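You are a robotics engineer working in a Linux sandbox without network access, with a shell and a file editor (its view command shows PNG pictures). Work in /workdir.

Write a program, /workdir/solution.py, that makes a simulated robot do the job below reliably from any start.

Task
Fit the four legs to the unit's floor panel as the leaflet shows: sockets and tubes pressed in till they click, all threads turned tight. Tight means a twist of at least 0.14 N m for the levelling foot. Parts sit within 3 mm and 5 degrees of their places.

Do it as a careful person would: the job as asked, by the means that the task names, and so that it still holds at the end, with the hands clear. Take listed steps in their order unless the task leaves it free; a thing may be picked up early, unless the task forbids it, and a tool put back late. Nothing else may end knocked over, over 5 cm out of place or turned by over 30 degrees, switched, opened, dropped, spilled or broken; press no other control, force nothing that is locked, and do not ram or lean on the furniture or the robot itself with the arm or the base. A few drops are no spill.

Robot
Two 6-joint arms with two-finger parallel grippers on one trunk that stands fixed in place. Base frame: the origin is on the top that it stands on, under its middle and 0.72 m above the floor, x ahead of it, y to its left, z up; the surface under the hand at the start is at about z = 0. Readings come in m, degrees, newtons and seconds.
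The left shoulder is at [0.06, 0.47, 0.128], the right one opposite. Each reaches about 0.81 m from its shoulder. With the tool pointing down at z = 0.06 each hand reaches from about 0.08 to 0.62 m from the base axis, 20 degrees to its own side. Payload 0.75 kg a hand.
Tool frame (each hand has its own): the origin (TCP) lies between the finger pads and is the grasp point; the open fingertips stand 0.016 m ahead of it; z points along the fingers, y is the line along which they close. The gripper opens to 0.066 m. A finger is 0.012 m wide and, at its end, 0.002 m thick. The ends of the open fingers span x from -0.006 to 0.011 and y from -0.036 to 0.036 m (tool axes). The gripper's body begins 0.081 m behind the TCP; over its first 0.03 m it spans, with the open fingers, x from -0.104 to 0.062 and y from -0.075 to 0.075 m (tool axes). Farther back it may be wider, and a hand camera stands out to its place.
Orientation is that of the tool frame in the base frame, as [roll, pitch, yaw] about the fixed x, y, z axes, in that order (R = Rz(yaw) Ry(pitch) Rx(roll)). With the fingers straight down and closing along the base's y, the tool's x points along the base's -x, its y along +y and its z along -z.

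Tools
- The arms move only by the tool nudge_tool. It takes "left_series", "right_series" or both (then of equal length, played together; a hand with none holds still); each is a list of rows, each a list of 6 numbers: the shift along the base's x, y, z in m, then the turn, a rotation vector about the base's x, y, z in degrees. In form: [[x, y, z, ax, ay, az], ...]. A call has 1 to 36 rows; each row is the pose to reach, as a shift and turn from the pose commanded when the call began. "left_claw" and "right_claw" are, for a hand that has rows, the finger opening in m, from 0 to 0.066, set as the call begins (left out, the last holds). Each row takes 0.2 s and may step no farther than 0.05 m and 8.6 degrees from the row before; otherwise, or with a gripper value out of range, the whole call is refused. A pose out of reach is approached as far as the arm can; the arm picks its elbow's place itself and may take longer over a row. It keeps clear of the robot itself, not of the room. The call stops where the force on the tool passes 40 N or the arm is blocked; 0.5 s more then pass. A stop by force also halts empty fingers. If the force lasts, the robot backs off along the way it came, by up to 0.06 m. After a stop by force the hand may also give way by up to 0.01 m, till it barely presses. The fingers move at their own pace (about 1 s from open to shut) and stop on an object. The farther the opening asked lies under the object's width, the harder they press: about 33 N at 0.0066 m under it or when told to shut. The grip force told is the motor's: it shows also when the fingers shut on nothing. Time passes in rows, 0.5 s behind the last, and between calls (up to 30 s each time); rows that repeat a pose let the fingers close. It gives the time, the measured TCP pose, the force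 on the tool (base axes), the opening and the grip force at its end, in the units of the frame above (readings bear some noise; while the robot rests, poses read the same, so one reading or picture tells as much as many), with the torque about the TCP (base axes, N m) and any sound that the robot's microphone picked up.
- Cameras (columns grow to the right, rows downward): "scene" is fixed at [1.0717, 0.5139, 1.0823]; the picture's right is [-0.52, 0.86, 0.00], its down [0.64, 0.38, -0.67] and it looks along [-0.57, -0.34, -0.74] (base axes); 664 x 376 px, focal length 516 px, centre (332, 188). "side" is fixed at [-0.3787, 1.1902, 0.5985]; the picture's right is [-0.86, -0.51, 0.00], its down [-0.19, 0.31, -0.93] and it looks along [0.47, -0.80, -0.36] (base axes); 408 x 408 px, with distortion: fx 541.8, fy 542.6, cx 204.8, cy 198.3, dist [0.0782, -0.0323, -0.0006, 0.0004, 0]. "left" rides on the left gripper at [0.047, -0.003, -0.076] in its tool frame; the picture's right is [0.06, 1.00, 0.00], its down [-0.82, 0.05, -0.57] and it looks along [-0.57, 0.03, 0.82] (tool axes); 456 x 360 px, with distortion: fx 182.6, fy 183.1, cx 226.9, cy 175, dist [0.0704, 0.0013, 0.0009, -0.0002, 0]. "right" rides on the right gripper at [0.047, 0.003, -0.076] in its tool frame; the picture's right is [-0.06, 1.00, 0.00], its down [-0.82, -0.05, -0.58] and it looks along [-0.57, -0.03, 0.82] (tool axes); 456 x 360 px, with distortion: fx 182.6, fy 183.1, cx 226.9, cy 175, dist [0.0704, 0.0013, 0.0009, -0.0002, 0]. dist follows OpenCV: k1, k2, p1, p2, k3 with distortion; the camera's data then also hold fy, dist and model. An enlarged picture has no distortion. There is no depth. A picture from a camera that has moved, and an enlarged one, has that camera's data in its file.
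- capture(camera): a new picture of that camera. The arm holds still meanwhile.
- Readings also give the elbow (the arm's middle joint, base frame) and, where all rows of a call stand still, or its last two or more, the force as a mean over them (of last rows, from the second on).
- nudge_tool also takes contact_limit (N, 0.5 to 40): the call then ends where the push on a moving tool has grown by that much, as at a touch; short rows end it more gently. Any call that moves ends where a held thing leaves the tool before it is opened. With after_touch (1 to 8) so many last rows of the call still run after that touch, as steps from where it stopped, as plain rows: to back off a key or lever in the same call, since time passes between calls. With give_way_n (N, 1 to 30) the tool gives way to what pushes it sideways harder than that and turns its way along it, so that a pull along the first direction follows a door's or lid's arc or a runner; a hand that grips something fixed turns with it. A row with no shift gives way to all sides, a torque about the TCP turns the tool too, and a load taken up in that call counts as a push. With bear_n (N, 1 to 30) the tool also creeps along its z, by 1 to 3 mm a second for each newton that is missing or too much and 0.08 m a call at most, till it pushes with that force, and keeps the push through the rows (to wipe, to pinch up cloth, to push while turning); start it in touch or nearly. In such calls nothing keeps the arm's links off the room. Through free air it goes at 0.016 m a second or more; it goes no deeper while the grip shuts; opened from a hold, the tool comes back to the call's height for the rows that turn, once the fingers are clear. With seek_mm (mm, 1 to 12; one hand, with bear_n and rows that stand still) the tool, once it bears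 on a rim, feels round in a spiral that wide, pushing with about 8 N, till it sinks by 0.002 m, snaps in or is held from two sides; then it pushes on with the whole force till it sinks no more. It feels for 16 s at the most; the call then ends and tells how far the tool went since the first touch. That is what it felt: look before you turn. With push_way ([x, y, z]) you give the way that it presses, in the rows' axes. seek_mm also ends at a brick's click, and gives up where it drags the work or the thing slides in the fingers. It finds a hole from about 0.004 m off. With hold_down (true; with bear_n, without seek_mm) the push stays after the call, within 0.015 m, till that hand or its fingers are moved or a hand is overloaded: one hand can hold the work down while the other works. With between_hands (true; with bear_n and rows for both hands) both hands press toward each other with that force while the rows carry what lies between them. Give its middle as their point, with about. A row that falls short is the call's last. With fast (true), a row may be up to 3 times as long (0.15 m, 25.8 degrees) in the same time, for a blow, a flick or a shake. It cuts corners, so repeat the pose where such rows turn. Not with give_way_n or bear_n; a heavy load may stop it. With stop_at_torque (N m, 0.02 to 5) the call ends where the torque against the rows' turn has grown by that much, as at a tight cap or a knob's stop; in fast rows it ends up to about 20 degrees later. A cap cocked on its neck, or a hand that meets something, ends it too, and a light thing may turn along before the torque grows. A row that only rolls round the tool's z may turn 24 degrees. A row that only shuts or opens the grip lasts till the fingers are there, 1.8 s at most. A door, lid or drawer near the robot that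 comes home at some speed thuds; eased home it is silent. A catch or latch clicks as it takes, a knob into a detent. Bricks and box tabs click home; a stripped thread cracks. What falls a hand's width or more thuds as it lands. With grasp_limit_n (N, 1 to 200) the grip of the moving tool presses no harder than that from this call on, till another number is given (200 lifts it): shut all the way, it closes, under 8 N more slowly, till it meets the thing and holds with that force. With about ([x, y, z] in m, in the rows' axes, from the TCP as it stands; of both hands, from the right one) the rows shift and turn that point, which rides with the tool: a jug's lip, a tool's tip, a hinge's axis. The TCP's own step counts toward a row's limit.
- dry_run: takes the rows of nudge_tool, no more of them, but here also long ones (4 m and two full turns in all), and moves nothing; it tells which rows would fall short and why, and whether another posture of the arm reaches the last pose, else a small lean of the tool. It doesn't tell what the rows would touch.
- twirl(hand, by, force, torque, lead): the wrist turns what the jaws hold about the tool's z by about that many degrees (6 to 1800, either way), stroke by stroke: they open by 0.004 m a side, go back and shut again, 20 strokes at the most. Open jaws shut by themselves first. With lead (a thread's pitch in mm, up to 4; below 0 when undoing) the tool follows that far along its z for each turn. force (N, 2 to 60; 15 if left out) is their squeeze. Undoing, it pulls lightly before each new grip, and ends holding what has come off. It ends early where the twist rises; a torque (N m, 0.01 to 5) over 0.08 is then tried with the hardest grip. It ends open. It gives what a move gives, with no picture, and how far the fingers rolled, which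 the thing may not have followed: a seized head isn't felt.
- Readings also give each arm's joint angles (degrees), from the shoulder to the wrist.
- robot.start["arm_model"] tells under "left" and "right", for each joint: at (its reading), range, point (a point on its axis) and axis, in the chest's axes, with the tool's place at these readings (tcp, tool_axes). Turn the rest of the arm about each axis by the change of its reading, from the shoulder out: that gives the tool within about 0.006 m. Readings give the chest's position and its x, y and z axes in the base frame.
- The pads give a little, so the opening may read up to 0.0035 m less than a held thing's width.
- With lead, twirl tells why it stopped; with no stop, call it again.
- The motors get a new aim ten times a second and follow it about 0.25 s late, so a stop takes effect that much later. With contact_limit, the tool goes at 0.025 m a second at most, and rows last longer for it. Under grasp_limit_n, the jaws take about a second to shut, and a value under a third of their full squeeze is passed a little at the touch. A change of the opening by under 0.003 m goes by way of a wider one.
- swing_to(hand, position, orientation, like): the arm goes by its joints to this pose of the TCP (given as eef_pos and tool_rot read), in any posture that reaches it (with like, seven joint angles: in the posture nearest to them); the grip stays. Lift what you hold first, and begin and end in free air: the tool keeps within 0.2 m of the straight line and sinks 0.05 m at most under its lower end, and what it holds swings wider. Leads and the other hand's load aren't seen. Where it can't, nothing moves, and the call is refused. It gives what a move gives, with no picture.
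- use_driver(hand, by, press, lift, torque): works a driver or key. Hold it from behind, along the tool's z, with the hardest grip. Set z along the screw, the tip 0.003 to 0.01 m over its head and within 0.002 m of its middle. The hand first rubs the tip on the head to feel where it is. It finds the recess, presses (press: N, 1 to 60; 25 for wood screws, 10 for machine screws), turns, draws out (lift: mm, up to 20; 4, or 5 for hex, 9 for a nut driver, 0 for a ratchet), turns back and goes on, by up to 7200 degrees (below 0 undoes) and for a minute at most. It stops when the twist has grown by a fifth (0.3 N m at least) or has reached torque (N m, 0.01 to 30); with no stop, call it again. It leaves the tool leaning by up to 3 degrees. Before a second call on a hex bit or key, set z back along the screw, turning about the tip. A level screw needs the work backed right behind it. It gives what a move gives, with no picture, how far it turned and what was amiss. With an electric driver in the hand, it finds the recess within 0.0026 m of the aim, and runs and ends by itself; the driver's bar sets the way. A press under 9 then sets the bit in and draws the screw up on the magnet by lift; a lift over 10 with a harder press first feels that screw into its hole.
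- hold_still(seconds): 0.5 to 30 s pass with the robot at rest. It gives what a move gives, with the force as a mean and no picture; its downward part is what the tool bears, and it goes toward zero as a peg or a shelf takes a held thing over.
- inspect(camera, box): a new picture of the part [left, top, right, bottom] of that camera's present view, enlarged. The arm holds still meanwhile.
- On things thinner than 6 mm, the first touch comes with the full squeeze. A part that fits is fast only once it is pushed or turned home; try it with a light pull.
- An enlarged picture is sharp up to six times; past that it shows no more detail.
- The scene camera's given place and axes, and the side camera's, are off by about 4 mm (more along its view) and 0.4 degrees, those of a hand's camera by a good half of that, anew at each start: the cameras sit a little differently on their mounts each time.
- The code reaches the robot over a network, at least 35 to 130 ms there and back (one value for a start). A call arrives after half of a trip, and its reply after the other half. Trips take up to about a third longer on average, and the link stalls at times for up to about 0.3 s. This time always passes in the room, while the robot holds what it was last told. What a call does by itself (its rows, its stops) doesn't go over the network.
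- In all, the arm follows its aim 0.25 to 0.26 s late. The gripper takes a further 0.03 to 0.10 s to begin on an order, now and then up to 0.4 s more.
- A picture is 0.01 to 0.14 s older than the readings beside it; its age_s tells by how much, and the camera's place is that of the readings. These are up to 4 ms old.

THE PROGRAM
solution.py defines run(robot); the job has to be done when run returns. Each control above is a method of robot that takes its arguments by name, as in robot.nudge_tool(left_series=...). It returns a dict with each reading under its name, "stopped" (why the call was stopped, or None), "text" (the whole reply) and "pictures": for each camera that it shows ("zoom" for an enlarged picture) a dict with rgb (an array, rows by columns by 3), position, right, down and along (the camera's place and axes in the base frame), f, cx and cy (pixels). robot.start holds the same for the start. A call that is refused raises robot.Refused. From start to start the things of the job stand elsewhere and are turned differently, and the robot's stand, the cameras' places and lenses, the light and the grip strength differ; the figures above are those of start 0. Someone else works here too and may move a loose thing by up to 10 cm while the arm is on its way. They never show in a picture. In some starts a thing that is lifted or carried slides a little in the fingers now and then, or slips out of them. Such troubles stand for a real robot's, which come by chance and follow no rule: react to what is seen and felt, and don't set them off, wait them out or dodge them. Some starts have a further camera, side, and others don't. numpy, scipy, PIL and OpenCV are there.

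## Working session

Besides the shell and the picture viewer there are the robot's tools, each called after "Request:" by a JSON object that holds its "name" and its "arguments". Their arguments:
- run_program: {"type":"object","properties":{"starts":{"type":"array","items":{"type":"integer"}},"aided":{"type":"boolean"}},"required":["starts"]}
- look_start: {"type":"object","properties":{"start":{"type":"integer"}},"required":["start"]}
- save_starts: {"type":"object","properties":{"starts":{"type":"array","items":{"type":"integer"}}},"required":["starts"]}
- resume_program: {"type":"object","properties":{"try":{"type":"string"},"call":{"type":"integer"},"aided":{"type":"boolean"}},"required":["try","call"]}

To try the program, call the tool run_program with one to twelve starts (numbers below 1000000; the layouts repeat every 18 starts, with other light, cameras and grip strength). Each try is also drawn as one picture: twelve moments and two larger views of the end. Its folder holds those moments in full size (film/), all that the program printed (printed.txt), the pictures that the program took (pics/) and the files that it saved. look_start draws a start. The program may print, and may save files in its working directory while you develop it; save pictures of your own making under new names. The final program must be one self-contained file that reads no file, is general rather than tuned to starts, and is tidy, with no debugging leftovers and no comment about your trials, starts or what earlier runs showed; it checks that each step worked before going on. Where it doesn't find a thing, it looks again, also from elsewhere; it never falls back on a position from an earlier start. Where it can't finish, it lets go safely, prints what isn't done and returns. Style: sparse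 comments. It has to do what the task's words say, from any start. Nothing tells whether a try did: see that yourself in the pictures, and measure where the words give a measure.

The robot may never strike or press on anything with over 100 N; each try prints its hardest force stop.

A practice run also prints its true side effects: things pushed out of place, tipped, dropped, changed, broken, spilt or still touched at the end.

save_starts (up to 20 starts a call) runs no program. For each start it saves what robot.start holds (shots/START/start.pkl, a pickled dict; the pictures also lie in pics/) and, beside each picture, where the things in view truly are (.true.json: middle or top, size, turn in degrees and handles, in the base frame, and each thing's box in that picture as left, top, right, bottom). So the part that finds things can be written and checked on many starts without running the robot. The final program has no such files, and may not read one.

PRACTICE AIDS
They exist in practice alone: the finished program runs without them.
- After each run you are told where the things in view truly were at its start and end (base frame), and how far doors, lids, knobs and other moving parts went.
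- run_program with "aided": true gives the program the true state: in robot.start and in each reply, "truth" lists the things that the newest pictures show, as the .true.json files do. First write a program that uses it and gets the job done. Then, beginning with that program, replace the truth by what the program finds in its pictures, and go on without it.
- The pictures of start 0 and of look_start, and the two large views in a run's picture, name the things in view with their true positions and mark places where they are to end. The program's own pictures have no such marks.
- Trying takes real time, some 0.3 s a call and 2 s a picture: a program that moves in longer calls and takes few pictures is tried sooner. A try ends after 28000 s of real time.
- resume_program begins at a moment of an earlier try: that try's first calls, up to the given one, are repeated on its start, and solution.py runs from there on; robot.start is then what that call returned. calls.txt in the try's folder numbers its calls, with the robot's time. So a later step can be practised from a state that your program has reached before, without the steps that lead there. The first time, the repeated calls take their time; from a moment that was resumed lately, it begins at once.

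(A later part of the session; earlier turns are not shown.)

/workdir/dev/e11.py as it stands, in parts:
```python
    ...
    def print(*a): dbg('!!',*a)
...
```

```bash
cd /workdir && sed -n 815,1240p solution.py
```

```text
TRUNK = [0, 0, 0.05, 0.12]
BASE_RADIUS = 0.1
CLUTTER_TOP = 0.19


class World:
    def __init__(self, robot):
        self.robot, self.belief = robot, Belief()
        self.arms = {hand: Arm(robot, hand, self.belief) for hand in HANDS}
        self.lenses = robot.start["pictures"]
        self.fixed = [name for name in self.lenses if name not in HANDS]
        for name in self.fixed:
            self.belief.add(name, np.sqrt(spread(6, 6, 0.5, 0.5).diagonal()))
        self.belief.add("panel", [0.015, 0.015, 3 * DEG])
        self.fitted, self.loose = [0] * 4, []
        self.postures, self.decoys = list(STANDING.values()), []
        self.clutter = self.leaflet = None

    @property
    def panel(self):
        x, y, yaw = self.belief["panel"]
        return pose([x, y, 0], rz(yaw))

    def camera(self, name):
        return self.arms[name].camera() if name in HANDS else moved(camera_pose(self.lenses[name]), self.belief[name])

    def view_of(self, name, picture):
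        view = View(picture, self.camera(name))
        view.name = name
        if name in HANDS:
            arm = self.arms[name]
            margin = 0.008 + 25 * self.belief.deviations((name, "camera"))[:3].max()
            view.fingers = view.mask(finger_pieces(arm.T, arm.gap), round(view.focal[0] * margin))
            view.covered = view.fingers | view.mask(pieces_at(arm.load, arm.T @ arm.held) if arm.load else [], 6)
        return view

    def look(self, name, points=None):
        """A new picture, enlarged to the given points."""
        if points is not None:
            lens = View(self.lenses[name], self.camera(name))
            uv = lens.project(points)
            low, high = np.clip(uv.min(0), 0, lens.size), np.clip(uv.max(0), 0, lens.size)
            part = max(((high - low) / lens.size).max(), 1 / 6)
            if np.isfinite(uv).all() and part < 0.8:
                half = part * lens.size / 2
                middle = np.clip((low + high) / 2, half, lens.size - half)
                box = np.r_[middle - half, middle + half].round().astype(int).tolist()
                return self.view_of(name, self.robot.inspect(camera=name, box=box)["pictures"]["zoom"])
        return self.view_of(name, self.robot.capture(camera=name)["pictures"][name])

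    def sight_panel(self, view):
        """Correct the belief by where the view shows the panel, if it does."""
        view.T = self.camera(view.name)
        H = self.belief.slopes(lambda: view.T @ inv(self.camera(view.name)) @ self.panel)
        cov = H @ self.belief.P @ H.T
        cov += spread_in(view.T, [0.3] * 3, [0.06 if view.name in HANDS else 0.01] * 3, self.panel)
        fit = Fit(view, lambda T: unit_edges(view, T, self.fitted), self.panel, cov)
        fit.surprise = np.sqrt(fit.shift @ inv(cov) @ fit.shift)
        needed = 0.85 if fit.found < 70 else 0.65 if view.name in HANDS else 0.45
        fit.good = fit.found > 20 and fit.support > needed and fit.surprise < 5
        if fit.good:
            self.belief.update(H, cov, fit)
            view.T = self.panel @ inv(fit.T) @ view.T
        return fit

    def spot_panel(self, views):
        """Search the views for the panel, wherever it lies; says whether they show it beyond doubt."""
        belief, yaw = self.belief, yaw_of(self.panel)
        before, trials = (belief.x, belief.P), []
        guesses = sorted((guess for view in views for guess in panel_guesses(view, 3)), key=lambda guess: -guess[0])
        for _, (x, y, angle) in guesses[:6]:
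            belief.x, belief.P = before[0].copy(), before[1].copy()
            belief.fade("panel", 0)
            belief["panel"][:] = x, y, yaw + wrap(angle - yaw, np.pi)
            fits = [self.sight_panel(view) for view in views]
            fits = [fit if fit.good else self.sight_panel(view) for fit, view in zip(fits, views)]
            seen = np.vstack([NO_EDGES[:, :3]] + [apply(inv(fit.T), fit.edges[fit.matched, :3]) for fit in fits if fit.good])
            corners = sum((norm(seen[:, :2] - corner, axis=1) < 0.038).sum() > 25 for corner in CORNERS)
            trials.append((len(seen) * (corners >= 2), belief.x, belief.P))
            if corners == 4:
                break
        evidence, belief.x, belief.P = max([(0, *before)] + trials, key=lambda trial: trial[0])
        return evidence > 0

    def off_panel(self, places):
        return off_panel(self.panel, solid(places))

    def ground(self, places):
        return solid(places, PANEL_TOP * (self.off_panel(places) < 0))

    def corner_places(self):
        return flat(apply(self.panel, solid(flat(CORNERS))))

    def take_stock(self, views):
        """Renew the list of loose parts. Those that the views don't cover are taken to be where they were."""
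        evidence = sum(evidence_in(view, self.ground(TABLE)[..., 2], self.postures) for view in views)
        if self.clutter is not None:
            evidence *= (1 - 0.4 * self.clutter) * np.clip(off_leaflet(self.leaflet, solid(TABLE)) / 0.04, 0, 1)
        for part in self.loose:
            evidence[KINDS.index(part.kind)] += 0.35 * np.exp(-(np.abs(TABLE - flat(part.middle)) / 0.02) ** 2)
        for part in self.decoys:
            evidence[KINDS.index(part.kind), np.abs(TABLE - flat(part.middle)) < 0.03] *= 0.45
        for place in self.corner_places()[np.flatnonzero(self.fitted)]:
            evidence[:, np.abs(TABLE - place) < 0.042] = 0
        missing = [sum(count <= level for count in self.fitted) for level in range(len(KINDS))]
        self.loose = []
        while True:
            evidence[np.equal(missing, 0)] = 0
            level, i, j = np.unravel_index(evidence.argmax(), evidence.shape)
            if evidence[level, i, j] < 0.22:
                return
            self.loose.append(Part(KINDS[level], pose(self.ground(TABLE[i, j]))))
            missing[level] -= 1
            evidence[:, np.abs(TABLE - TABLE[i, j]) < 0.038] = 0

    def map_clutter(self, views):
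        """Mark where other things than the job's hide the table, which shows as plain patches of one colour."""
        off, votes = self.off_panel(TABLE), np.zeros(TABLE.shape)
        for hand in HANDS:
            own = [(view, view.project(solid(TABLE))) for view in views if view.name == hand]
            colours = np.array([np.log(sample(view.rgb, uv) + 5) for view, uv in own])
            shown = np.array([view.shows(uv) for view, uv in own])
            colours -= np.median(colours[shown & (off > 0.02) & (off < 0.06)], 0)
            for (view, uv), colour, seen in zip(own, colours, shown):
                plain = seen & (sample(cv2.dilate(norm(directions(view, WHITE, 1.0), axis=2), None), uv) < 0.5)
                patches = cv2.connectedComponents(opened(plain, 7))[1]
                alike = (np.abs(colour.mean(-1) + 0.2) < 0.5) & (np.ptp(colour, axis=-1) < 0.2)
                bare = np.bincount(patches.ravel(), alike.ravel() - 0.2) > 0
                votes += (bare[patches] & (patches > 0)) - 0.2 * seen
        for part in self.loose:
            votes[np.abs(TABLE - flat(part.middle)) < 0.045] = 1
        self.clutter = cv2.GaussianBlur(opened((votes <= 0) & (off > 0.015), 5).astype("f4"), (0, 0), 2)
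        self.leaflet = leaflet_in(views)

    def posts(self):
        """Upright cylinders round the parts and the robot's own feet."""
        legs = [Part(KINDS[count - 1], seat(self.panel, corner, KINDS[count - 1]))
                for corner, count in enumerate(self.fitted) if count]
        own = [TRUNK] + [[*arm.shoulder[:2], 0.05, arm.shoulder[2]] for arm in self.arms.values()]
        return np.array([part.post for part in self.loose + legs] + own)

    def crowding(self, posts, T):
        """How badly an open hand at T crowds the posts, the leaflet, the table and the clutter."""
        fingers, body = np.array(finger_pieces(T, OPEN)), apply(T, BODY)
        points = np.vstack([*fingers, fingers[:, 1::2].mean(1), body])
        least = min(off_leaflet(self.leaflet, points).min() + 0.004, (body - self.ground(flat(body)))[:, 2].min())
        if least < 0.004:
            return np.inf
        room = np.maximum(np.abs(flat(points)[:, None] - flat(posts)) - posts[:, 2], points[:, 2:] - posts[:, 3]).min(0)
        room = np.r_[room, least - 0.008]
        cells = (flat(points) - TABLE[0, 0]) / CELL
        under = sample(self.clutter, np.c_[cells.imag, cells.real]) * (points[:, 2] < CLUTTER_TOP)
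        return (np.clip(1 - room / 0.015, 0, 3) ** 2 + 10 * (room < 0.002)).sum() + 5 * under.mean()


# The job

HARD_PUSH = 32
PATIENCE = 40
EASY_REACH, PANEL_LEEWAY = 0.515, 0.033
ROLLS = np.arange(-150, 151, 15) * DEG
SURVEY = [(-70, 0.3, 0), (-60, 0.35, 0), (-50, 0.4, 0), (-40, 0.5, 0), (-10, 0.5, 0), (-10, 0.4, 0), (10, 0.25, 0),
          (30, 0.15, 10), (-10, 0.15, 10), (-90, 0.2, 10)]
MOST_LEAN = 57 * DEG
# The share of its edges that a picture has to show of a part
CLEAR, CLEAR_IF_FALLEN = {"socket": 0.7, "tube": 0.55, "foot": 0.45}, 0.78
ALL_ROUND = np.array([pose(R=R @ DOWNWARD) @ pose([-0.002, 0, -0.005]) for R in turns(range(-180, 180, 9), range(0, 360, 10))])
CUBE = np.array(list(product((-1, 1), repeat=3)))


def hover(kind):
    return HEIGHT[kind] + 0.03 - STANDING[kind].grip


class Job(World):
    def __init__(self, robot):
        super().__init__(robot)
        self.active, self.fitter, self.corner = self.arms["left"], None, None
        self.placed, self.unseen = False, 0
        self.first_panel, self.surveys, self.patience = None, 0, PATIENCE

    @property
    def kind(self):
        return KINDS[min(self.fitted)]

    def seat(self):
        return seat(self.panel, self.corner, self.kind)

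    # Getting about

    def park(self, arm):
        self.travel(arm, arm.from_polar(0, 0.22, 0.26))

    def turn_to(self, arm):
        if self.active is not arm:
            self.park(self.active)
        self.active = arm

    def above(self, T):
        """T, raised till the hand and its load clear all parts."""
        top = HEIGHT["tube"] + (0, 0, 0.024, 0.04)[max(self.fitted)] + 0.02 * self.placed
        return raised(T, max(0, top + 0.072 - T[2, 3]))

    def route(self, arm, target, start=None):
        ends = [self.above(arm.T if start is None else start), self.above(target)]
        vias = [arm.from_polar(swing, np.clip(radius, 0.18, 0.48), *rest) for swing, radius, *rest in map(arm.polar, ends)]
        return [ends[0], *vias * int(flat_distance(*ends) > 0.1), ends[1], target]

    def travel(self, arm, target, claw=None):
        arm.move(*self.route(arm, target), claw=claw)

    def awkwardness(self, arm, hands, T):
        """A cost for poses of the hand that works at T. Those near which something has just failed cost more."""
        posts = self.posts()
        posts = posts[np.abs(flat(posts) - flat(T[:3, 3])) > 0.025]
        roll = abs(arm.polar(hands[0])[3])
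        tried = sum(np.exp(-norm(between(failed, hands[0]) / np.repeat([0.1, 0.5], 3)) ** 2) for failed in arm.failures)
        return max(self.crowding(posts, hand) for hand in hands) + 0.1 * roll ** 2 + 100 * (roll > 160 * DEG) + tried

    def handiest(self, arm, options, force=0.0):
        """Of options (a cost, the hand's poses and a label), the cheapest that the arm can follow and push at."""
        options = sorted((option for option in options if option[0] < np.inf), key=lambda option: option[0])
        for _, hands, label in options[:60]:
            way = self.route(arm, hands[0])
            if arm.can_follow(way) and (len(hands) == 1 or arm.can_follow(way + hands[1:], force)):
                return hands[0], label
        if force:
            return self.handiest(arm, options)
        raise Setback(f"the {arm.hand} arm can't reach the place")

    # Finding things

    def glance(self, arm):
        view = self.look(arm.hand)
        view.panel = self.sight_panel(view)
        return view

    def sweep(self, arm, shift=0):
        self.turn_to(arm)
        for swing, radius, lean in SURVEY:
            self.travel(arm, arm.from_polar(np.sign(arm.shoulder[1]) * (swing + shift) * DEG, radius, 0.28, 0, 0, lean * DEG))
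            yield self.look(arm.hand)

    def find_panel(self):
        if self.spot_panel([self.look(name) for name in self.lenses]):
            return
        for arm in [self.active] if self.active.load else self.arms.values():
            for view in self.sweep(arm):
                if self.spot_panel([view] + [self.look(name) for name in self.fixed]):
                    return
        raise Setback("the panel was not found")

    def overlook_panel(self, arm, *viewpoints):
        self.turn_to(arm)
        for roll, z in viewpoints:
            swing, radius = arm.polar(self.panel)[:2]
            self.travel(arm, self.above(arm.from_polar(swing, min(radius, 0.5), z, roll * DEG) @ pose([0.03, 0, 0])))
            if not self.glance(arm).panel.good:
                self.find_panel()

    def jostled(self, how_far=0.002):
        self.belief.loosen("panel", [how_far, how_far, how_far / norm(CORNERS[0])])

    def survey(self):
        """Look the whole table over. If that is needed again, parts may have fallen."""
        views = []
        for arm in self.arms.values():
            self.overlook_panel(arm, (0, 0.2), (65, 0.17), (-65, 0.17))
            for view in self.sweep(arm, shift=wrap(12 * self.surveys, 36)):
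                self.sight_panel(view)
                views.append(view)
        if self.surveys:
            self.postures = POSTURES
        self.loose, self.surveys, self.patience = [], self.surveys + 1, self.patience - 4
        self.take_stock(views)
        if self.surveys == 1:
            self.map_clutter(views)

    def note(self, part):
        self.loose.append(Part(part.kind, pose(self.ground(flat(part.middle)))))

    def forget(self, part):
        self.loose = [other for other in self.loose if other is not part]

    def nearest(self, kind, T):
        parts = [part for part in self.loose if part.kind == kind and flat_distance(part.T, T) < 0.13]
        return min(parts, key=lambda part: flat_distance(part.T, T), default=None)

    def look_around(self, arm, part):
        swing, radius = arm.polar(part.T)[:2]
        for out in (-0.08, 0.04):
            self.travel(arm, arm.from_polar(swing, np.clip(radius + out, 0.15, 0.48), 0.28, 0, 0, 5 * DEG))
            self.take_stock([self.glance(arm)])
            if self.nearest(*part):
                return self.nearest(*part)
        raise Setback(f"a {part.kind} is not where it was")

    def examine(self, arm, part):
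        """The part as a close view shows it, and by what margin it does so clearly."""
        view = self.look(arm.hand, part.middle + CUBE * (0.045 if self.surveys == 1 else 0.06))
        postures = [posture for posture in self.postures if COLOUR[posture.kind] == COLOUR[part.kind]]

        def best_of(orientations):
            starts = [Part(kind, resting(kind, R, part.T[:3, 3])) for kind, R in orientations]
            return fit_part(view, starts, lambda T: spread(4, 3, 0.5, 10) if T[2, 2] > 0.99 else spread(7, 6, 7, 10),
                            lambda seen: CLEAR[seen.kind] if seen.upright else CLEAR_IF_FALLEN)

        seen, margin = best_of((kind, R) for kind, tilt, yaws, *_ in postures for R in turns([tilt], yaws[::2]))
        if self.surveys > 1 and margin < 0.1:
            spins = (0, 30, 60) if part.kind == "socket" else [0]
            perched = best_of((part.kind, R) for R in turns(range(25, 160, 26), range(0, 360, 30), spins))
            seen, margin = max((seen, margin), perched, key=lambda result: result[1])
        return seen, margin

    def approach(self, arm, part, goal):
        """Come down over the part, following it if it has been moved; gives it as seen from there, and the grasp."""
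        glimpses = []
        for _ in range(5):
            expected = part.T
            grasp = self.grasp_for(arm, part, goal)
            self.travel(arm, self.above(grasp), OPEN)
            self.take_stock([self.glance(arm)])
            part = self.nearest(*part) or self.look_around(arm, part)
            if flat_distance(part.T, expected) > 0.02:
                continue
            arm.move(pose((part.T - expected)[:3, 3] + UP * hover(part.kind if self.surveys == 1 else "tube")) @ grasp)
            seen, margin = self.examine(arm, part)
            if margin > -0.1 * any(seen.agrees_with(glimpse) for glimpse in glimpses):
                self.forget(part)
                return seen, arm.within_reach(pose((seen.T - expected)[:3, 3]) @ grasp @ pose([-0.002, 0, 0]))
            arm.failures.append(grasp)
            glimpses.append(seen)
        self.forget(part)
        self.decoys.append(part)
        raise Setback(f"what looked like a {part.kind} is none")

    # Choosing

    def assign(self):
        """The part to fetch next, the arm to fetch it with, its corner and the arm to fit it with."""
        corners = [corner for corner in range(4) if self.fitted[corner] == min(self.fitted)]
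        parts = [part for part in self.loose if part.kind == self.kind][:len(corners)]

        def effort(arm, T, comfortable):
            tried = sum(flat_distance(failed, T) < 0.06 for failed in arm.failures)
            return arm.distance(T) + (max(0, arm.distance(T) - comfortable) / 0.015) ** 2 + 0.8 * tried

        def errand(part, corner):
            return min(((effort(fetcher, part.T, 0.59) + effort(fitter, seat(self.panel, corner, self.kind), 0.54)
                         + 2 * (fetcher is not fitter), part, fetcher, corner, fitter)
                        for fetcher, fitter in product(self.arms.values(), repeat=2)), key=lambda choice: choice[0])

        plans = [list(map(errand, parts, order)) for order in permutations(corners, len(parts))]
        plan = min(plans, key=lambda plan: sum(choice[0] for choice in plan))
        return min(plan, key=lambda choice: choice[0])[1:]

    def grasp_for(self, arm, part, goal=None):
        """Where to hold a standing part. A socket is held so that it can be pressed in at the goal as well."""
        swing, radius, z = arm.polar(part.T)[:3]
        options, pressed = [], part.kind == "socket" and goal is not None
        for roll, lean in product(ROLLS, np.array([0, -10, -20, -30, 10, 20]) * DEG):
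            T = arm.within_reach(arm.from_polar(swing, radius, z + part.posture.grip, roll) @ pose(R=ry(-lean)))
            cost, hands = (T[2, 1] / (2 * DEG)) ** 2 + abs(T[2, 0]) / (8 * DEG) + self.awkwardness(arm, [T], part.T), [T]
            if pressed:
                ends = [goal @ pose(R=rz(quarter * np.pi / 2)) @ inv(part.T) @ T for quarter in range(4)]
                end = arm.within_reach(min(ends, key=lambda end: abs(arm.polar(end)[3])))
                cost, hands = cost + 0.1 * arm.polar(end)[3] ** 2, [T, *self.route(arm, end, T)]
            options.append((cost, hands, None))
        return self.handiest(arm, options, HARD_PUSH * pressed)[0]

    def leaning_grasps(self, arm, part, off_level):
        """Options for holding a fallen part: with the jaws level, and as nearly from its top as may be."""
        square = part.kind == "socket" and part.posture.tilt == 180
        hands = part.T @ pose(UP * part.posture.grip) @ ALL_ROUND[::9 if square else 1]
        for hand in hands[(-hands[:, 2, 2] > np.cos(MOST_LEAN)) & (np.abs(hands[:, 2, 1]) < off_level)]:
            if not arm.strain(hand):
                cost = (np.pi - tilt_of(inv(part.T) @ hand)) / (10 * DEG) + (hand[2, 1] / 0.1) ** 2
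                yield cost + self.awkwardness(arm, [hand], hand), [hand], None

    def upright_cost(self, arm, part):
        """A cost for leaving a part tilted, which is the higher the worse it can be taken up again."""
        if tilt_of(part.T) < MOST_LEAN:
            return tilt_of(part.T) / (10 * DEG)
        return 5 + min((cost for cost, *_ in self.leaning_grasps(arm, part, 0.09)), default=20)

    def free_spots(self, arms):
        """A few free places, on the table or the panel, that these arms reach."""
        posts = np.vstack([self.posts(), [Part("socket", seat(self.panel, corner, "socket")).post for corner in range(4)]])
        room = np.minimum((np.abs(TABLE[..., None] - flat(posts)) - posts[:, 2]).min(-1), off_leaflet(self.leaflet, solid(TABLE)))
        reach = np.max([np.abs(TABLE - flat(arm.shoulder)) for arm in arms], 0)
        cost = np.maximum(np.abs(reach - 0.4), 0.06 * len(arms)) + 3 * np.maximum(0.07 - room, 0) - 0.1 * np.minimum(room, 0.15)
        cost += cv2.dilate(self.clutter, np.ones((21, 21)), borderType=cv2.BORDER_CONSTANT, borderValue=1)
        cost += (np.abs(self.off_panel(TABLE)) < 0.04) | (TABLE.real < 0.1)
        cost += 0.03 * np.abs(TABLE - flat(self.active.T[:3, 3]))
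        worst = cost.min() + 0.015
        for _ in range(4):
            if cost.min() < worst:
                place = TABLE.flat[cost.argmin()]
                cost[np.abs(TABLE - place) < 0.06] = np.inf
                yield self.ground(place)

    def nearer_panel(self):
        """A pose of the panel, close to its first and clear of all else, at which its open corners are easier to reach."""
        rim = solid(flat(np.linspace(SQUARE, np.roll(SQUARE, 1, 0), 20) * PANEL_HALF).ravel())
        corners = solid(flat(CORNERS[np.less(self.fitted, len(KINDS))]))
        shoulders = np.array([arm.shoulder for arm in self.arms.values()])
        posts = np.array([part.post for part in self.loose] + [TRUNK] + [[x, y, BASE_RADIUS, z] for x, y, z in shoulders])

        def room(T):
            gaps = np.r_[off_panel(T, posts[:, :3]) - posts[:, 2], off_leaflet(self.leaflet, apply(T, rim)).min()]
            return np.minimum(gaps, 0.015)

        def cost(T):
            reach = np.abs(flat(apply(T, corners))[:, None] - flat(shoulders)).min(1).max()
            return max(reach, EASY_REACH) + 2 * norm(between(self.panel, T) * [1, 1, 0, 0, 0, 0.2]) ** 2

        poses = [moved(self.panel, np.r_[solid(shift), UP * yaw * DEG])
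                 for shift in grid(0.005, (-0.035, 0.036), (-0.035, 0.036)).ravel() for yaw in range(-10, 11, 2)]
        needed = room(self.panel)
        best = min([T for T in poses if flat_distance(T, self.first_panel) < PANEL_LEEWAY and (room(T) >= needed).all()
                    and abs(between(self.first_panel, T)[5]) < 15 * DEG], key=cost, default=self.panel)
        return best if cost(best) < cost(self.panel) - 0.015 else None

    # Handling

    def check_grip(self, arm, posture):
```

```bash
cd /workdir && sed -n 1240,1600p solution.py
```

```text
    def check_grip(self, arm, posture):
        if abs(arm.gap + 0.001 - posture.width) > 0.0065:
            raise Setback(f"the {arm.hand} hand did not get hold of the {posture.kind}")

    def take(self, arm, grasp, posture):
        """Come down round a part from just over it, and grip it."""
        arm.move(raised(grasp, arm.T[2, 3] - grasp[2, 3] - 0.005), grasp, speed=0.08)
        if (arm.T - grasp)[2, 3] > 0.012:
            raise Setback(f"something is in the {arm.hand} hand's way")
        arm.settle(grasp, 0.002)
        arm.grip(0)
        self.check_grip(arm, posture)

    def pick(self, arm, listed):
        self.turn_to(arm)
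        part, grasp = self.approach(arm, listed, self.seat() if arm is self.fitter else None)
        self.note(part)
        if part.kind != listed.kind:
            self.decoys.append(listed)
        if not part.upright:
            self.fitter, grasp = None, self.handiest(arm, self.leaning_grasps(arm, part, 0.5))[0]
            self.travel(arm, self.above(grasp))
        elif part.kind != listed.kind:
            raise Setback(f"what looked like a {listed.kind} is a {part.kind}")
        self.take(arm, grasp, part.posture)
        arm.load, arm.held = self.loose.pop().kind, inv(arm.T) @ part.T
        arm.held[1, 3] = 0

    def sight_held(self, arm, view):
        """See how the load sits in the fingers, in which it may have slid and turned; says whether the view shows it."""
        def needed(part):
            askew, turned = abs(arm.T[:3, 1] @ part.T[:3, 2]), tilt_of(inv(arm.T @ arm.held) @ part.T)
            return np.interp(turned / DEG, [3, 8], [CLEAR[part.kind], CLEAR_IF_FALLEN]) + 0.03 * max(0, askew / DEG - 2)

        def cov_at(T):
            return spread_in(arm.T @ pivot, [2.5 * doubt, 0.5, 2.5 * doubt], [1.5, 5 * doubt, 3 * doubt], T)

        pivot, view.covered, part, margin = pose([0, 0, 0.01]), view.fingers, None, -np.inf
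        for doubt, slides, angles in ((1, [0], [0]), (0.35, [0], [0]), (2, [0, 0.008], range(-60, 61, 20))):
            starts = [Part(arm.load, arm.T @ raised(pivot, slide) @ pose(R=R) @ inv(pivot) @ arm.held)
                      for slide, R in product(slides, turns(angles, [0]))]
            other, its_margin = fit_part(view, starts, cov_at, needed)
            if its_margin > margin + 0.04 * (doubt - 1):
                part, margin = other, its_margin
            if margin > 0.2:
                break
        if margin > 0:
            arm.held = inv(arm.T) @ part.T
            view.covered = view.fingers | view.mask(pieces_at(*part), 3)
        return margin > 0

    def carry(self, arm, goals, entry):
        """Carry the load to near the handiest of the goals, which it enters by that depth; gives that goal."""
        options = []
        for goal in goals:
            over, down = (arm.within_reach(raised(goal, dz), arm.held) for dz in (entry + 0.02, 0))
            aside = -0.04 * over[:3, 0] * [1, 1, 0] * (entry > 0)
            near = arm.within_reach(pose(aside) @ raised(goal, entry + 0.02), arm.held)
            cost = sum(norm(between(hand @ arm.held, goal)[3:]) / (scale * DEG) for hand, scale in ((down, 1), (near, 10)))
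            cost += self.awkwardness(arm, [near, over, down], goal)
            if cost < np.inf:
                options.append((cost + self.upright_cost(arm, Part(arm.load, goal)), [near, over, down], goal))
        near, goal = self.handiest(arm, options, HARD_PUSH * (entry > 0))
        self.travel(arm, near)
        return goal

    def line_up(self, arm, T):
        over, near = (arm.within_reach(raised(T, dz), arm.held) for dz in (0.012, 0.004))
        arm.move(over, speed=0.1)
        arm.move(near, speed=0.06)
        arm.settle(near)

    def lower(self, arm, goal, step, force):
        """Push the part toward the goal by a step; gives the height that is left."""
        left = (arm.T @ arm.held - goal)[2, 3]
        arm.bear(arm.within_reach(raised(goal, left - step), arm.held), force, rows=3 + int(step / 0.004))
        return (arm.T @ arm.held - goal)[2, 3]

    def let_go(self, arm):
        arm.bear(arm.T, 0, rows=2)
        arm.grip(OPEN)
        arm.load = None

    def set_down(self, arm):
        """Stand the load where the arm that is to fit it reaches it. If it is held too far aslant, lay it down."""
        kind, R = arm.load, DOWNWARD @ arm.held[:3, :3]
        stood_up = ry(-tilt_of(R)) @ rz(-np.angle(flat(R[:, 2]))) @ R
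        tilts = [tilt for tilt in (0, 10, LYING[kind].tilt, 125) if abs(tilt * DEG - tilt_of(R)) < MOST_LEAN]
        goals = [resting(kind, way @ stood_up, spot)
                 for spot in self.free_spots({arm, self.fitter or arm}) for way in turns(tilts, range(0, 360, 15))]
        goal = self.carry(arm, goals, 0)
        seen = self.sight_held(arm, self.look(arm.hand))
        self.line_up(arm, raised(goal, 0 if seen else 0.008))
        self.lower(arm, goal, 0.005, 1)
        self.let_go(arm)
        self.note(Part(kind, goal))
        if tilt_of(goal) > MOST_LEAN:
            arm.failures.append(arm.T)

    def draw_panel(self, arm, target):
        """Slide the panel, holding the socket at the present corner."""
        socket = Part("socket", raised(seat(self.panel, self.corner, "socket"), 0.008))
        self.turn_to(arm)
        grasp = inv(self.panel) @ self.grasp_for(arm, socket)
        self.travel(arm, raised(self.panel @ grasp, 0.03 if self.fitted[self.corner] == 1 else 0.09), OPEN)
        if not self.glance(arm).panel.good:
            raise Setback("the panel is not where it was")
        self.take(arm, arm.within_reach(self.panel @ grasp), socket.posture)
        held = inv(arm.T) @ self.panel
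        self.jostled(0.008)
        arm.move(target @ inv(held), speed=0.025)
        self.belief["panel"][:] += between(self.panel, arm.T @ held)[[0, 1, 5]]
        arm.bear(arm.T, 20)
        self.let_go(arm)
        self.overlook_panel(arm, (0, 0.2))

    def put_on(self, arm):
        """Lower the held part into its place, as far as it goes under a light push."""
        kind, aimed_at, held = self.kind, self.seat(), arm.held
        ways = turns([0], range(0, 360, 90 if kind == "socket" else 15))
        goal = self.carry(arm, [aimed_at @ pose(R=way) for way in ways], ENTRY[kind])
        view = self.look(arm.hand)
        if not self.sight_held(arm, view):
            raise Setback(f"the {kind} can't be made out in the {arm.hand} hand")
        if held[:3, 2] @ arm.held[:3, 2] < np.cos(12 * DEG):
            self.fitter = None
            raise Setback(f"the {kind} has turned in the fingers")
        if not self.sight_panel(view).good or flat_distance(self.seat(), aimed_at) > 0.015:
            raise Setback("the panel is not where it was")
        goal = self.seat() @ inv(aimed_at) @ goal
        self.line_up(arm, raised(goal, ENTRY[kind]))
        self.jostled()
        arm.clicks = 0
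        for step, force in ((0.011, 1), (0.003, 4), (0.003, 8)) if kind == "foot" else ((0.009, 5), (0.004, 10)):
            if self.lower(arm, goal, step, force) < ENTRY[kind] - (0.005 if kind == "foot" else 0.003) or arm.clicks:
                self.placed = True
                return goal
        raise Setback(f"a {kind} does not go into its place")

    def sight_on_leg(self, arm, rise):
        """Where the newest part of a leg is, which is expected that much over its seat."""
        kind, view = self.kind, self.look(arm.hand)
        view.covered = view.fingers | view.mask(pieces_at(kind, raised(self.seat(), rise)), 12)
        sure = self.sight_panel(view).good
        view.covered, view.T = view.fingers, arm.camera()
        fit = Fit(view, lambda T: part_edges(view, kind, T, SHOWING[kind]), raised(self.seat(), rise),
                  spread(1 if sure else 4, 4, 1, 1))
        self.unseen = (self.unseen + 1) * (fit.support < CLEAR[kind])
        if self.unseen:
            raise Setback(f"a {kind} is not on its leg")
        return fit.T

    def retake(self, arm):
        """Grip a part that was let go before it was home; gives its goal."""
        grasp = inv(self.seat()) @ self.grasp_for(arm, Part(self.kind, self.seat()), self.seat())
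        self.travel(arm, raised(self.seat() @ grasp, hover(self.kind) + 0.01), OPEN)
        T = self.sight_on_leg(arm, 0.004)
        self.take(arm, pose((T - self.seat())[:3, 3]) @ self.seat() @ grasp, STANDING[self.kind])
        arm.load, arm.held = self.kind, inv(arm.T) @ raised(self.seat(), T[2, 3] - SEAT[self.kind])
        self.placed = T[2, 3] < SEAT[self.kind] + ENTRY[self.kind] - 0.002
        return self.seat() if self.placed else self.put_on(arm)

    def press_home(self, arm, goal):
        """Press the part in till it clicks. One that is taken up again may have clicked before, and gets the full push."""
        again = goal is None
        if again:
            goal = self.retake(arm)
        left = (arm.T @ arm.held - goal)[2, 3]
        if left > 0.008:
            left = self.lower(arm, goal, left - 0.004, 6)
        for force in (14, 20, 26, HARD_PUSH):
            if again or not arm.clicks:
                left = self.lower(arm, goal, np.clip(left, 0.001, 0.004), force)
        self.lower(arm, goal, 0.001, 14)
        self.let_go(arm)
        arm.move(raised(arm.T, hover(self.kind)))
        if self.sight_on_leg(arm, 0)[2, 3] > SEAT[self.kind] + 0.0025 or not (arm.clicks or again):
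            raise Setback(f"a {self.kind} did not click home")

    def stroke_range(self, arm):
        """Half of the widest range of rolls through which the hand can turn at the foot."""
        swing, radius, z = arm.polar(raised(self.seat(), STANDING["foot"].grip))[:3]
        for half in ROLLS[ROLLS > 20 * DEG][::-2]:
            if arm.can_follow([arm.from_polar(swing, radius - 0.003, z, roll) for roll in (half, -half)]):
                return half
        raise Setback("there is no room to turn a foot")

    def screw_tight(self, arm):
        """Turn the foot down stroke by stroke, then try it with a twist well over the one asked for."""
        half = self.stroke_range(arm)
        rise, home, idle, roll = THREAD_LENGTH, False, 0, half

        def hand_at(foot, dz=0.0):
            swing, radius, z = arm.polar(foot @ pose(UP * STANDING["foot"].grip))[:3]
            return arm.within_reach(arm.from_polar(swing, radius, z + dz, roll))

        start = hand_at(self.seat(), rise + 0.005)
        arm.move(*(self.route(arm, start) if flat_distance(arm.T, start) > 0.004 else [start]))
        for _ in range(6 + int(6 * np.pi / half)):
            foot = self.sight_on_leg(arm, rise)
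            rise = foot[2, 3] - SEAT["foot"]
            home = home and rise < 0.005
            roll = max(arm.polar(arm.T)[3], 24 * DEG - half) if home else half
            arm.move(hand_at(foot), speed=0.06)
            arm.settle(hand_at(foot))
            arm.grip(0, 14 + 4 * idle + 8 * home)
            self.check_grip(arm, STANDING["foot"])
            self.jostled()
            arm.bear(arm.T, 4, rows=1)
            before = arm.q[5]
            if home:
                free = arm.roll(24 * DEG, DEG, stop_at_torque=0.35)
            else:
                free = arm.roll(2 * half, 15 * DEG, PITCH, stop_at_torque=0.15)
            turned = arm.q[5] - before
            tight = not free and "torque" in (arm.reply["stopped"] or "")
            if free:
                self.let_go(arm)
                arm.roll(-turned, 20 * DEG)
            else:
                arm.grip(OPEN)
            if arm.command is None:
                arm.back_off(0.025)
            if home and tight:
                return foot
            home, idle = tight, idle + (free and rise < 0.001)
            rise = max(0, rise - PITCH * turned / (2 * np.pi))
        raise Setback("a foot does not get tight")

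    def press_leg(self, arm, foot):
        """Turning can work the socket up a little, so press the leg down with the fingertips till it stands straight."""
        for _ in range(3):
            top = apply(foot, UP * HEIGHT["foot"])
            lean = (top - self.seat()[:3, 3]) * [1, 1, 0]
            tips = pose(top + UP * FINGER[0, 0] - 2 * lean / max(1, norm(lean) / 0.005))
            hand = arm.within_reach(arm.from_polar(*arm.polar(tips)[:3]) @ pose([-FINGER[0, 1:3].mean(), 0, 0]))
            arm.move(raised(arm.T, hand[2, 3] + 0.016 - arm.T[2, 3]), raised(hand, 0.016))
            arm.grip(0.006)
            arm.move(raised(hand, 0.004), speed=0.06)
            arm.bear(raised(hand, -MM), 8)
            for force in (18, 28, 14, 0):
                arm.bear(arm.T, force, rows=2)
            arm.move(raised(hand, 0.016), speed=0.06)
            arm.grip(OPEN)
            self.jostled()
            foot = self.sight_on_leg(arm, 0)
            error = apply(foot - self.seat(), UP * HEIGHT["foot"])
            if norm(error[:2]) < 0.0028 and error[2] < 0.002:
                return
        if norm(error) > 0.005:
            raise Setback("a leg does not stand straight")

    # The order of the work

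    def begin(self):
        found = self.spot_panel([self.look(name) for name in self.lenses])
        for arm in self.arms.values():
            arm.anchor()
            self.park(arm)
        if not found:
            self.find_panel()
        self.survey()
        self.first_panel = self.panel

    def fetch(self):
        """Pick up the next part, unless its corner is too far off or another part has to be moved out of its way."""
        if not any(part.kind == self.kind for part in self.loose):
            self.survey()
        if not any(part.kind == self.kind for part in self.loose):
            self.decoys = []
            raise Setback(f"no {self.kind} was found")
        part, fetcher, self.corner, self.fitter = self.assign()
        blocking = [other for other in self.loose if flat_distance(other.T, self.seat()) < 0.065]
        if blocking:
            part, fetcher, self.fitter = blocking[0], self.fitter, None
        elif self.fitted[self.corner] and self.fitter.distance(self.seat()) > EASY_REACH + 0.02:
            target = self.nearer_panel()
            if target is not None:
                return self.draw_panel(self.fitter, target)
        self.pick(fetcher, part)

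    def advance(self):
        """Take the next step toward fitting a part."""
        if self.first_panel is None:
            return self.begin()
        if not (self.placed or self.active.load):
            return self.fetch()
        if self.active.load and self.active is not self.fitter:
            return self.set_down(self.active)
        arm = self.fitter
        self.turn_to(arm)
        goal = None if self.placed else self.put_on(arm)
        if self.kind == "foot":
            self.let_go(arm)
            self.press_leg(arm, self.screw_tight(arm))
        else:
            self.press_home(arm, goal)
        self.fitted[self.corner] += 1
        self.placed, self.patience = False, PATIENCE
        for arm in self.arms.values():
            arm.failures = []

    def get_clear(self):
        """Let go of whatever is not a loose part, and rise."""
        arm = self.active
        if arm.load and arm.gap < 0.025:
            self.placed = arm is self.fitter and norm((arm.T @ arm.held - self.seat())[:3, 3] * [3, 3, 1]) < 0.045
            arm.load, self.loose = None, self.loose if self.placed else []
        if self.placed or not arm.load:
            arm.grip(OPEN)
            arm.load = None
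        for arm in self.arms.values():
            if arm.command is None:
                arm.back_off(0.03)
            arm.move(self.above(arm.T))
            arm.anchor()

    def recover(self):
        self.active.failures.append(self.active.T)
        self.get_clear()
        if self.unseen >= 3:
            self.placed, self.loose, self.unseen = False, [], 0
        if self.active.load and len(self.active.failures) % 3 == 0:
            self.fitter = None
        if self.active is self.fitter:
            self.jostled(0.005)
            self.overlook_panel(self.active, (0, 0.2))

    def finish(self):
        for _ in range(3):
            with suppress(Setback, self.robot.Refused):
                self.get_clear()
                if self.active.load:
                    self.fitter = None
                    self.set_down(self.active)
                self.park(self.active)
                break
        for place, count in zip(self.corner_places(), self.fitted):
            if count < len(KINDS):
                print(f"Not fitted at the corner near ({place.real:.2f}, {place.imag:.2f}):", ", ".join(KINDS[count:]))

    def work(self):
        step = self.advance
        while min(self.fitted) < len(KINDS) and self.patience > 0:
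            self.patience -= 1
            try:
                step()
                step = self.advance
            except (Setback, self.robot.Refused) as trouble:
                print("Setback:", trouble)
                step = self.recover
        self.finish()


def run(robot):
    Job(robot).work()
```

```bash
cd /workdir && cp solution.py dev/final_v9.py && md5sum solution.py && python3 -c "print([s%18 for s in [22014,22033,22052,22071,22090,22109,22128,22147,22166,22185,22204,22223]])"
```

```text
d09bca25d646a691bda3f17dc3ec8fb6  solution.py
[0, 1, 2, 3, 4, 5, 6, 7, 8, 9, 10, 11]
```

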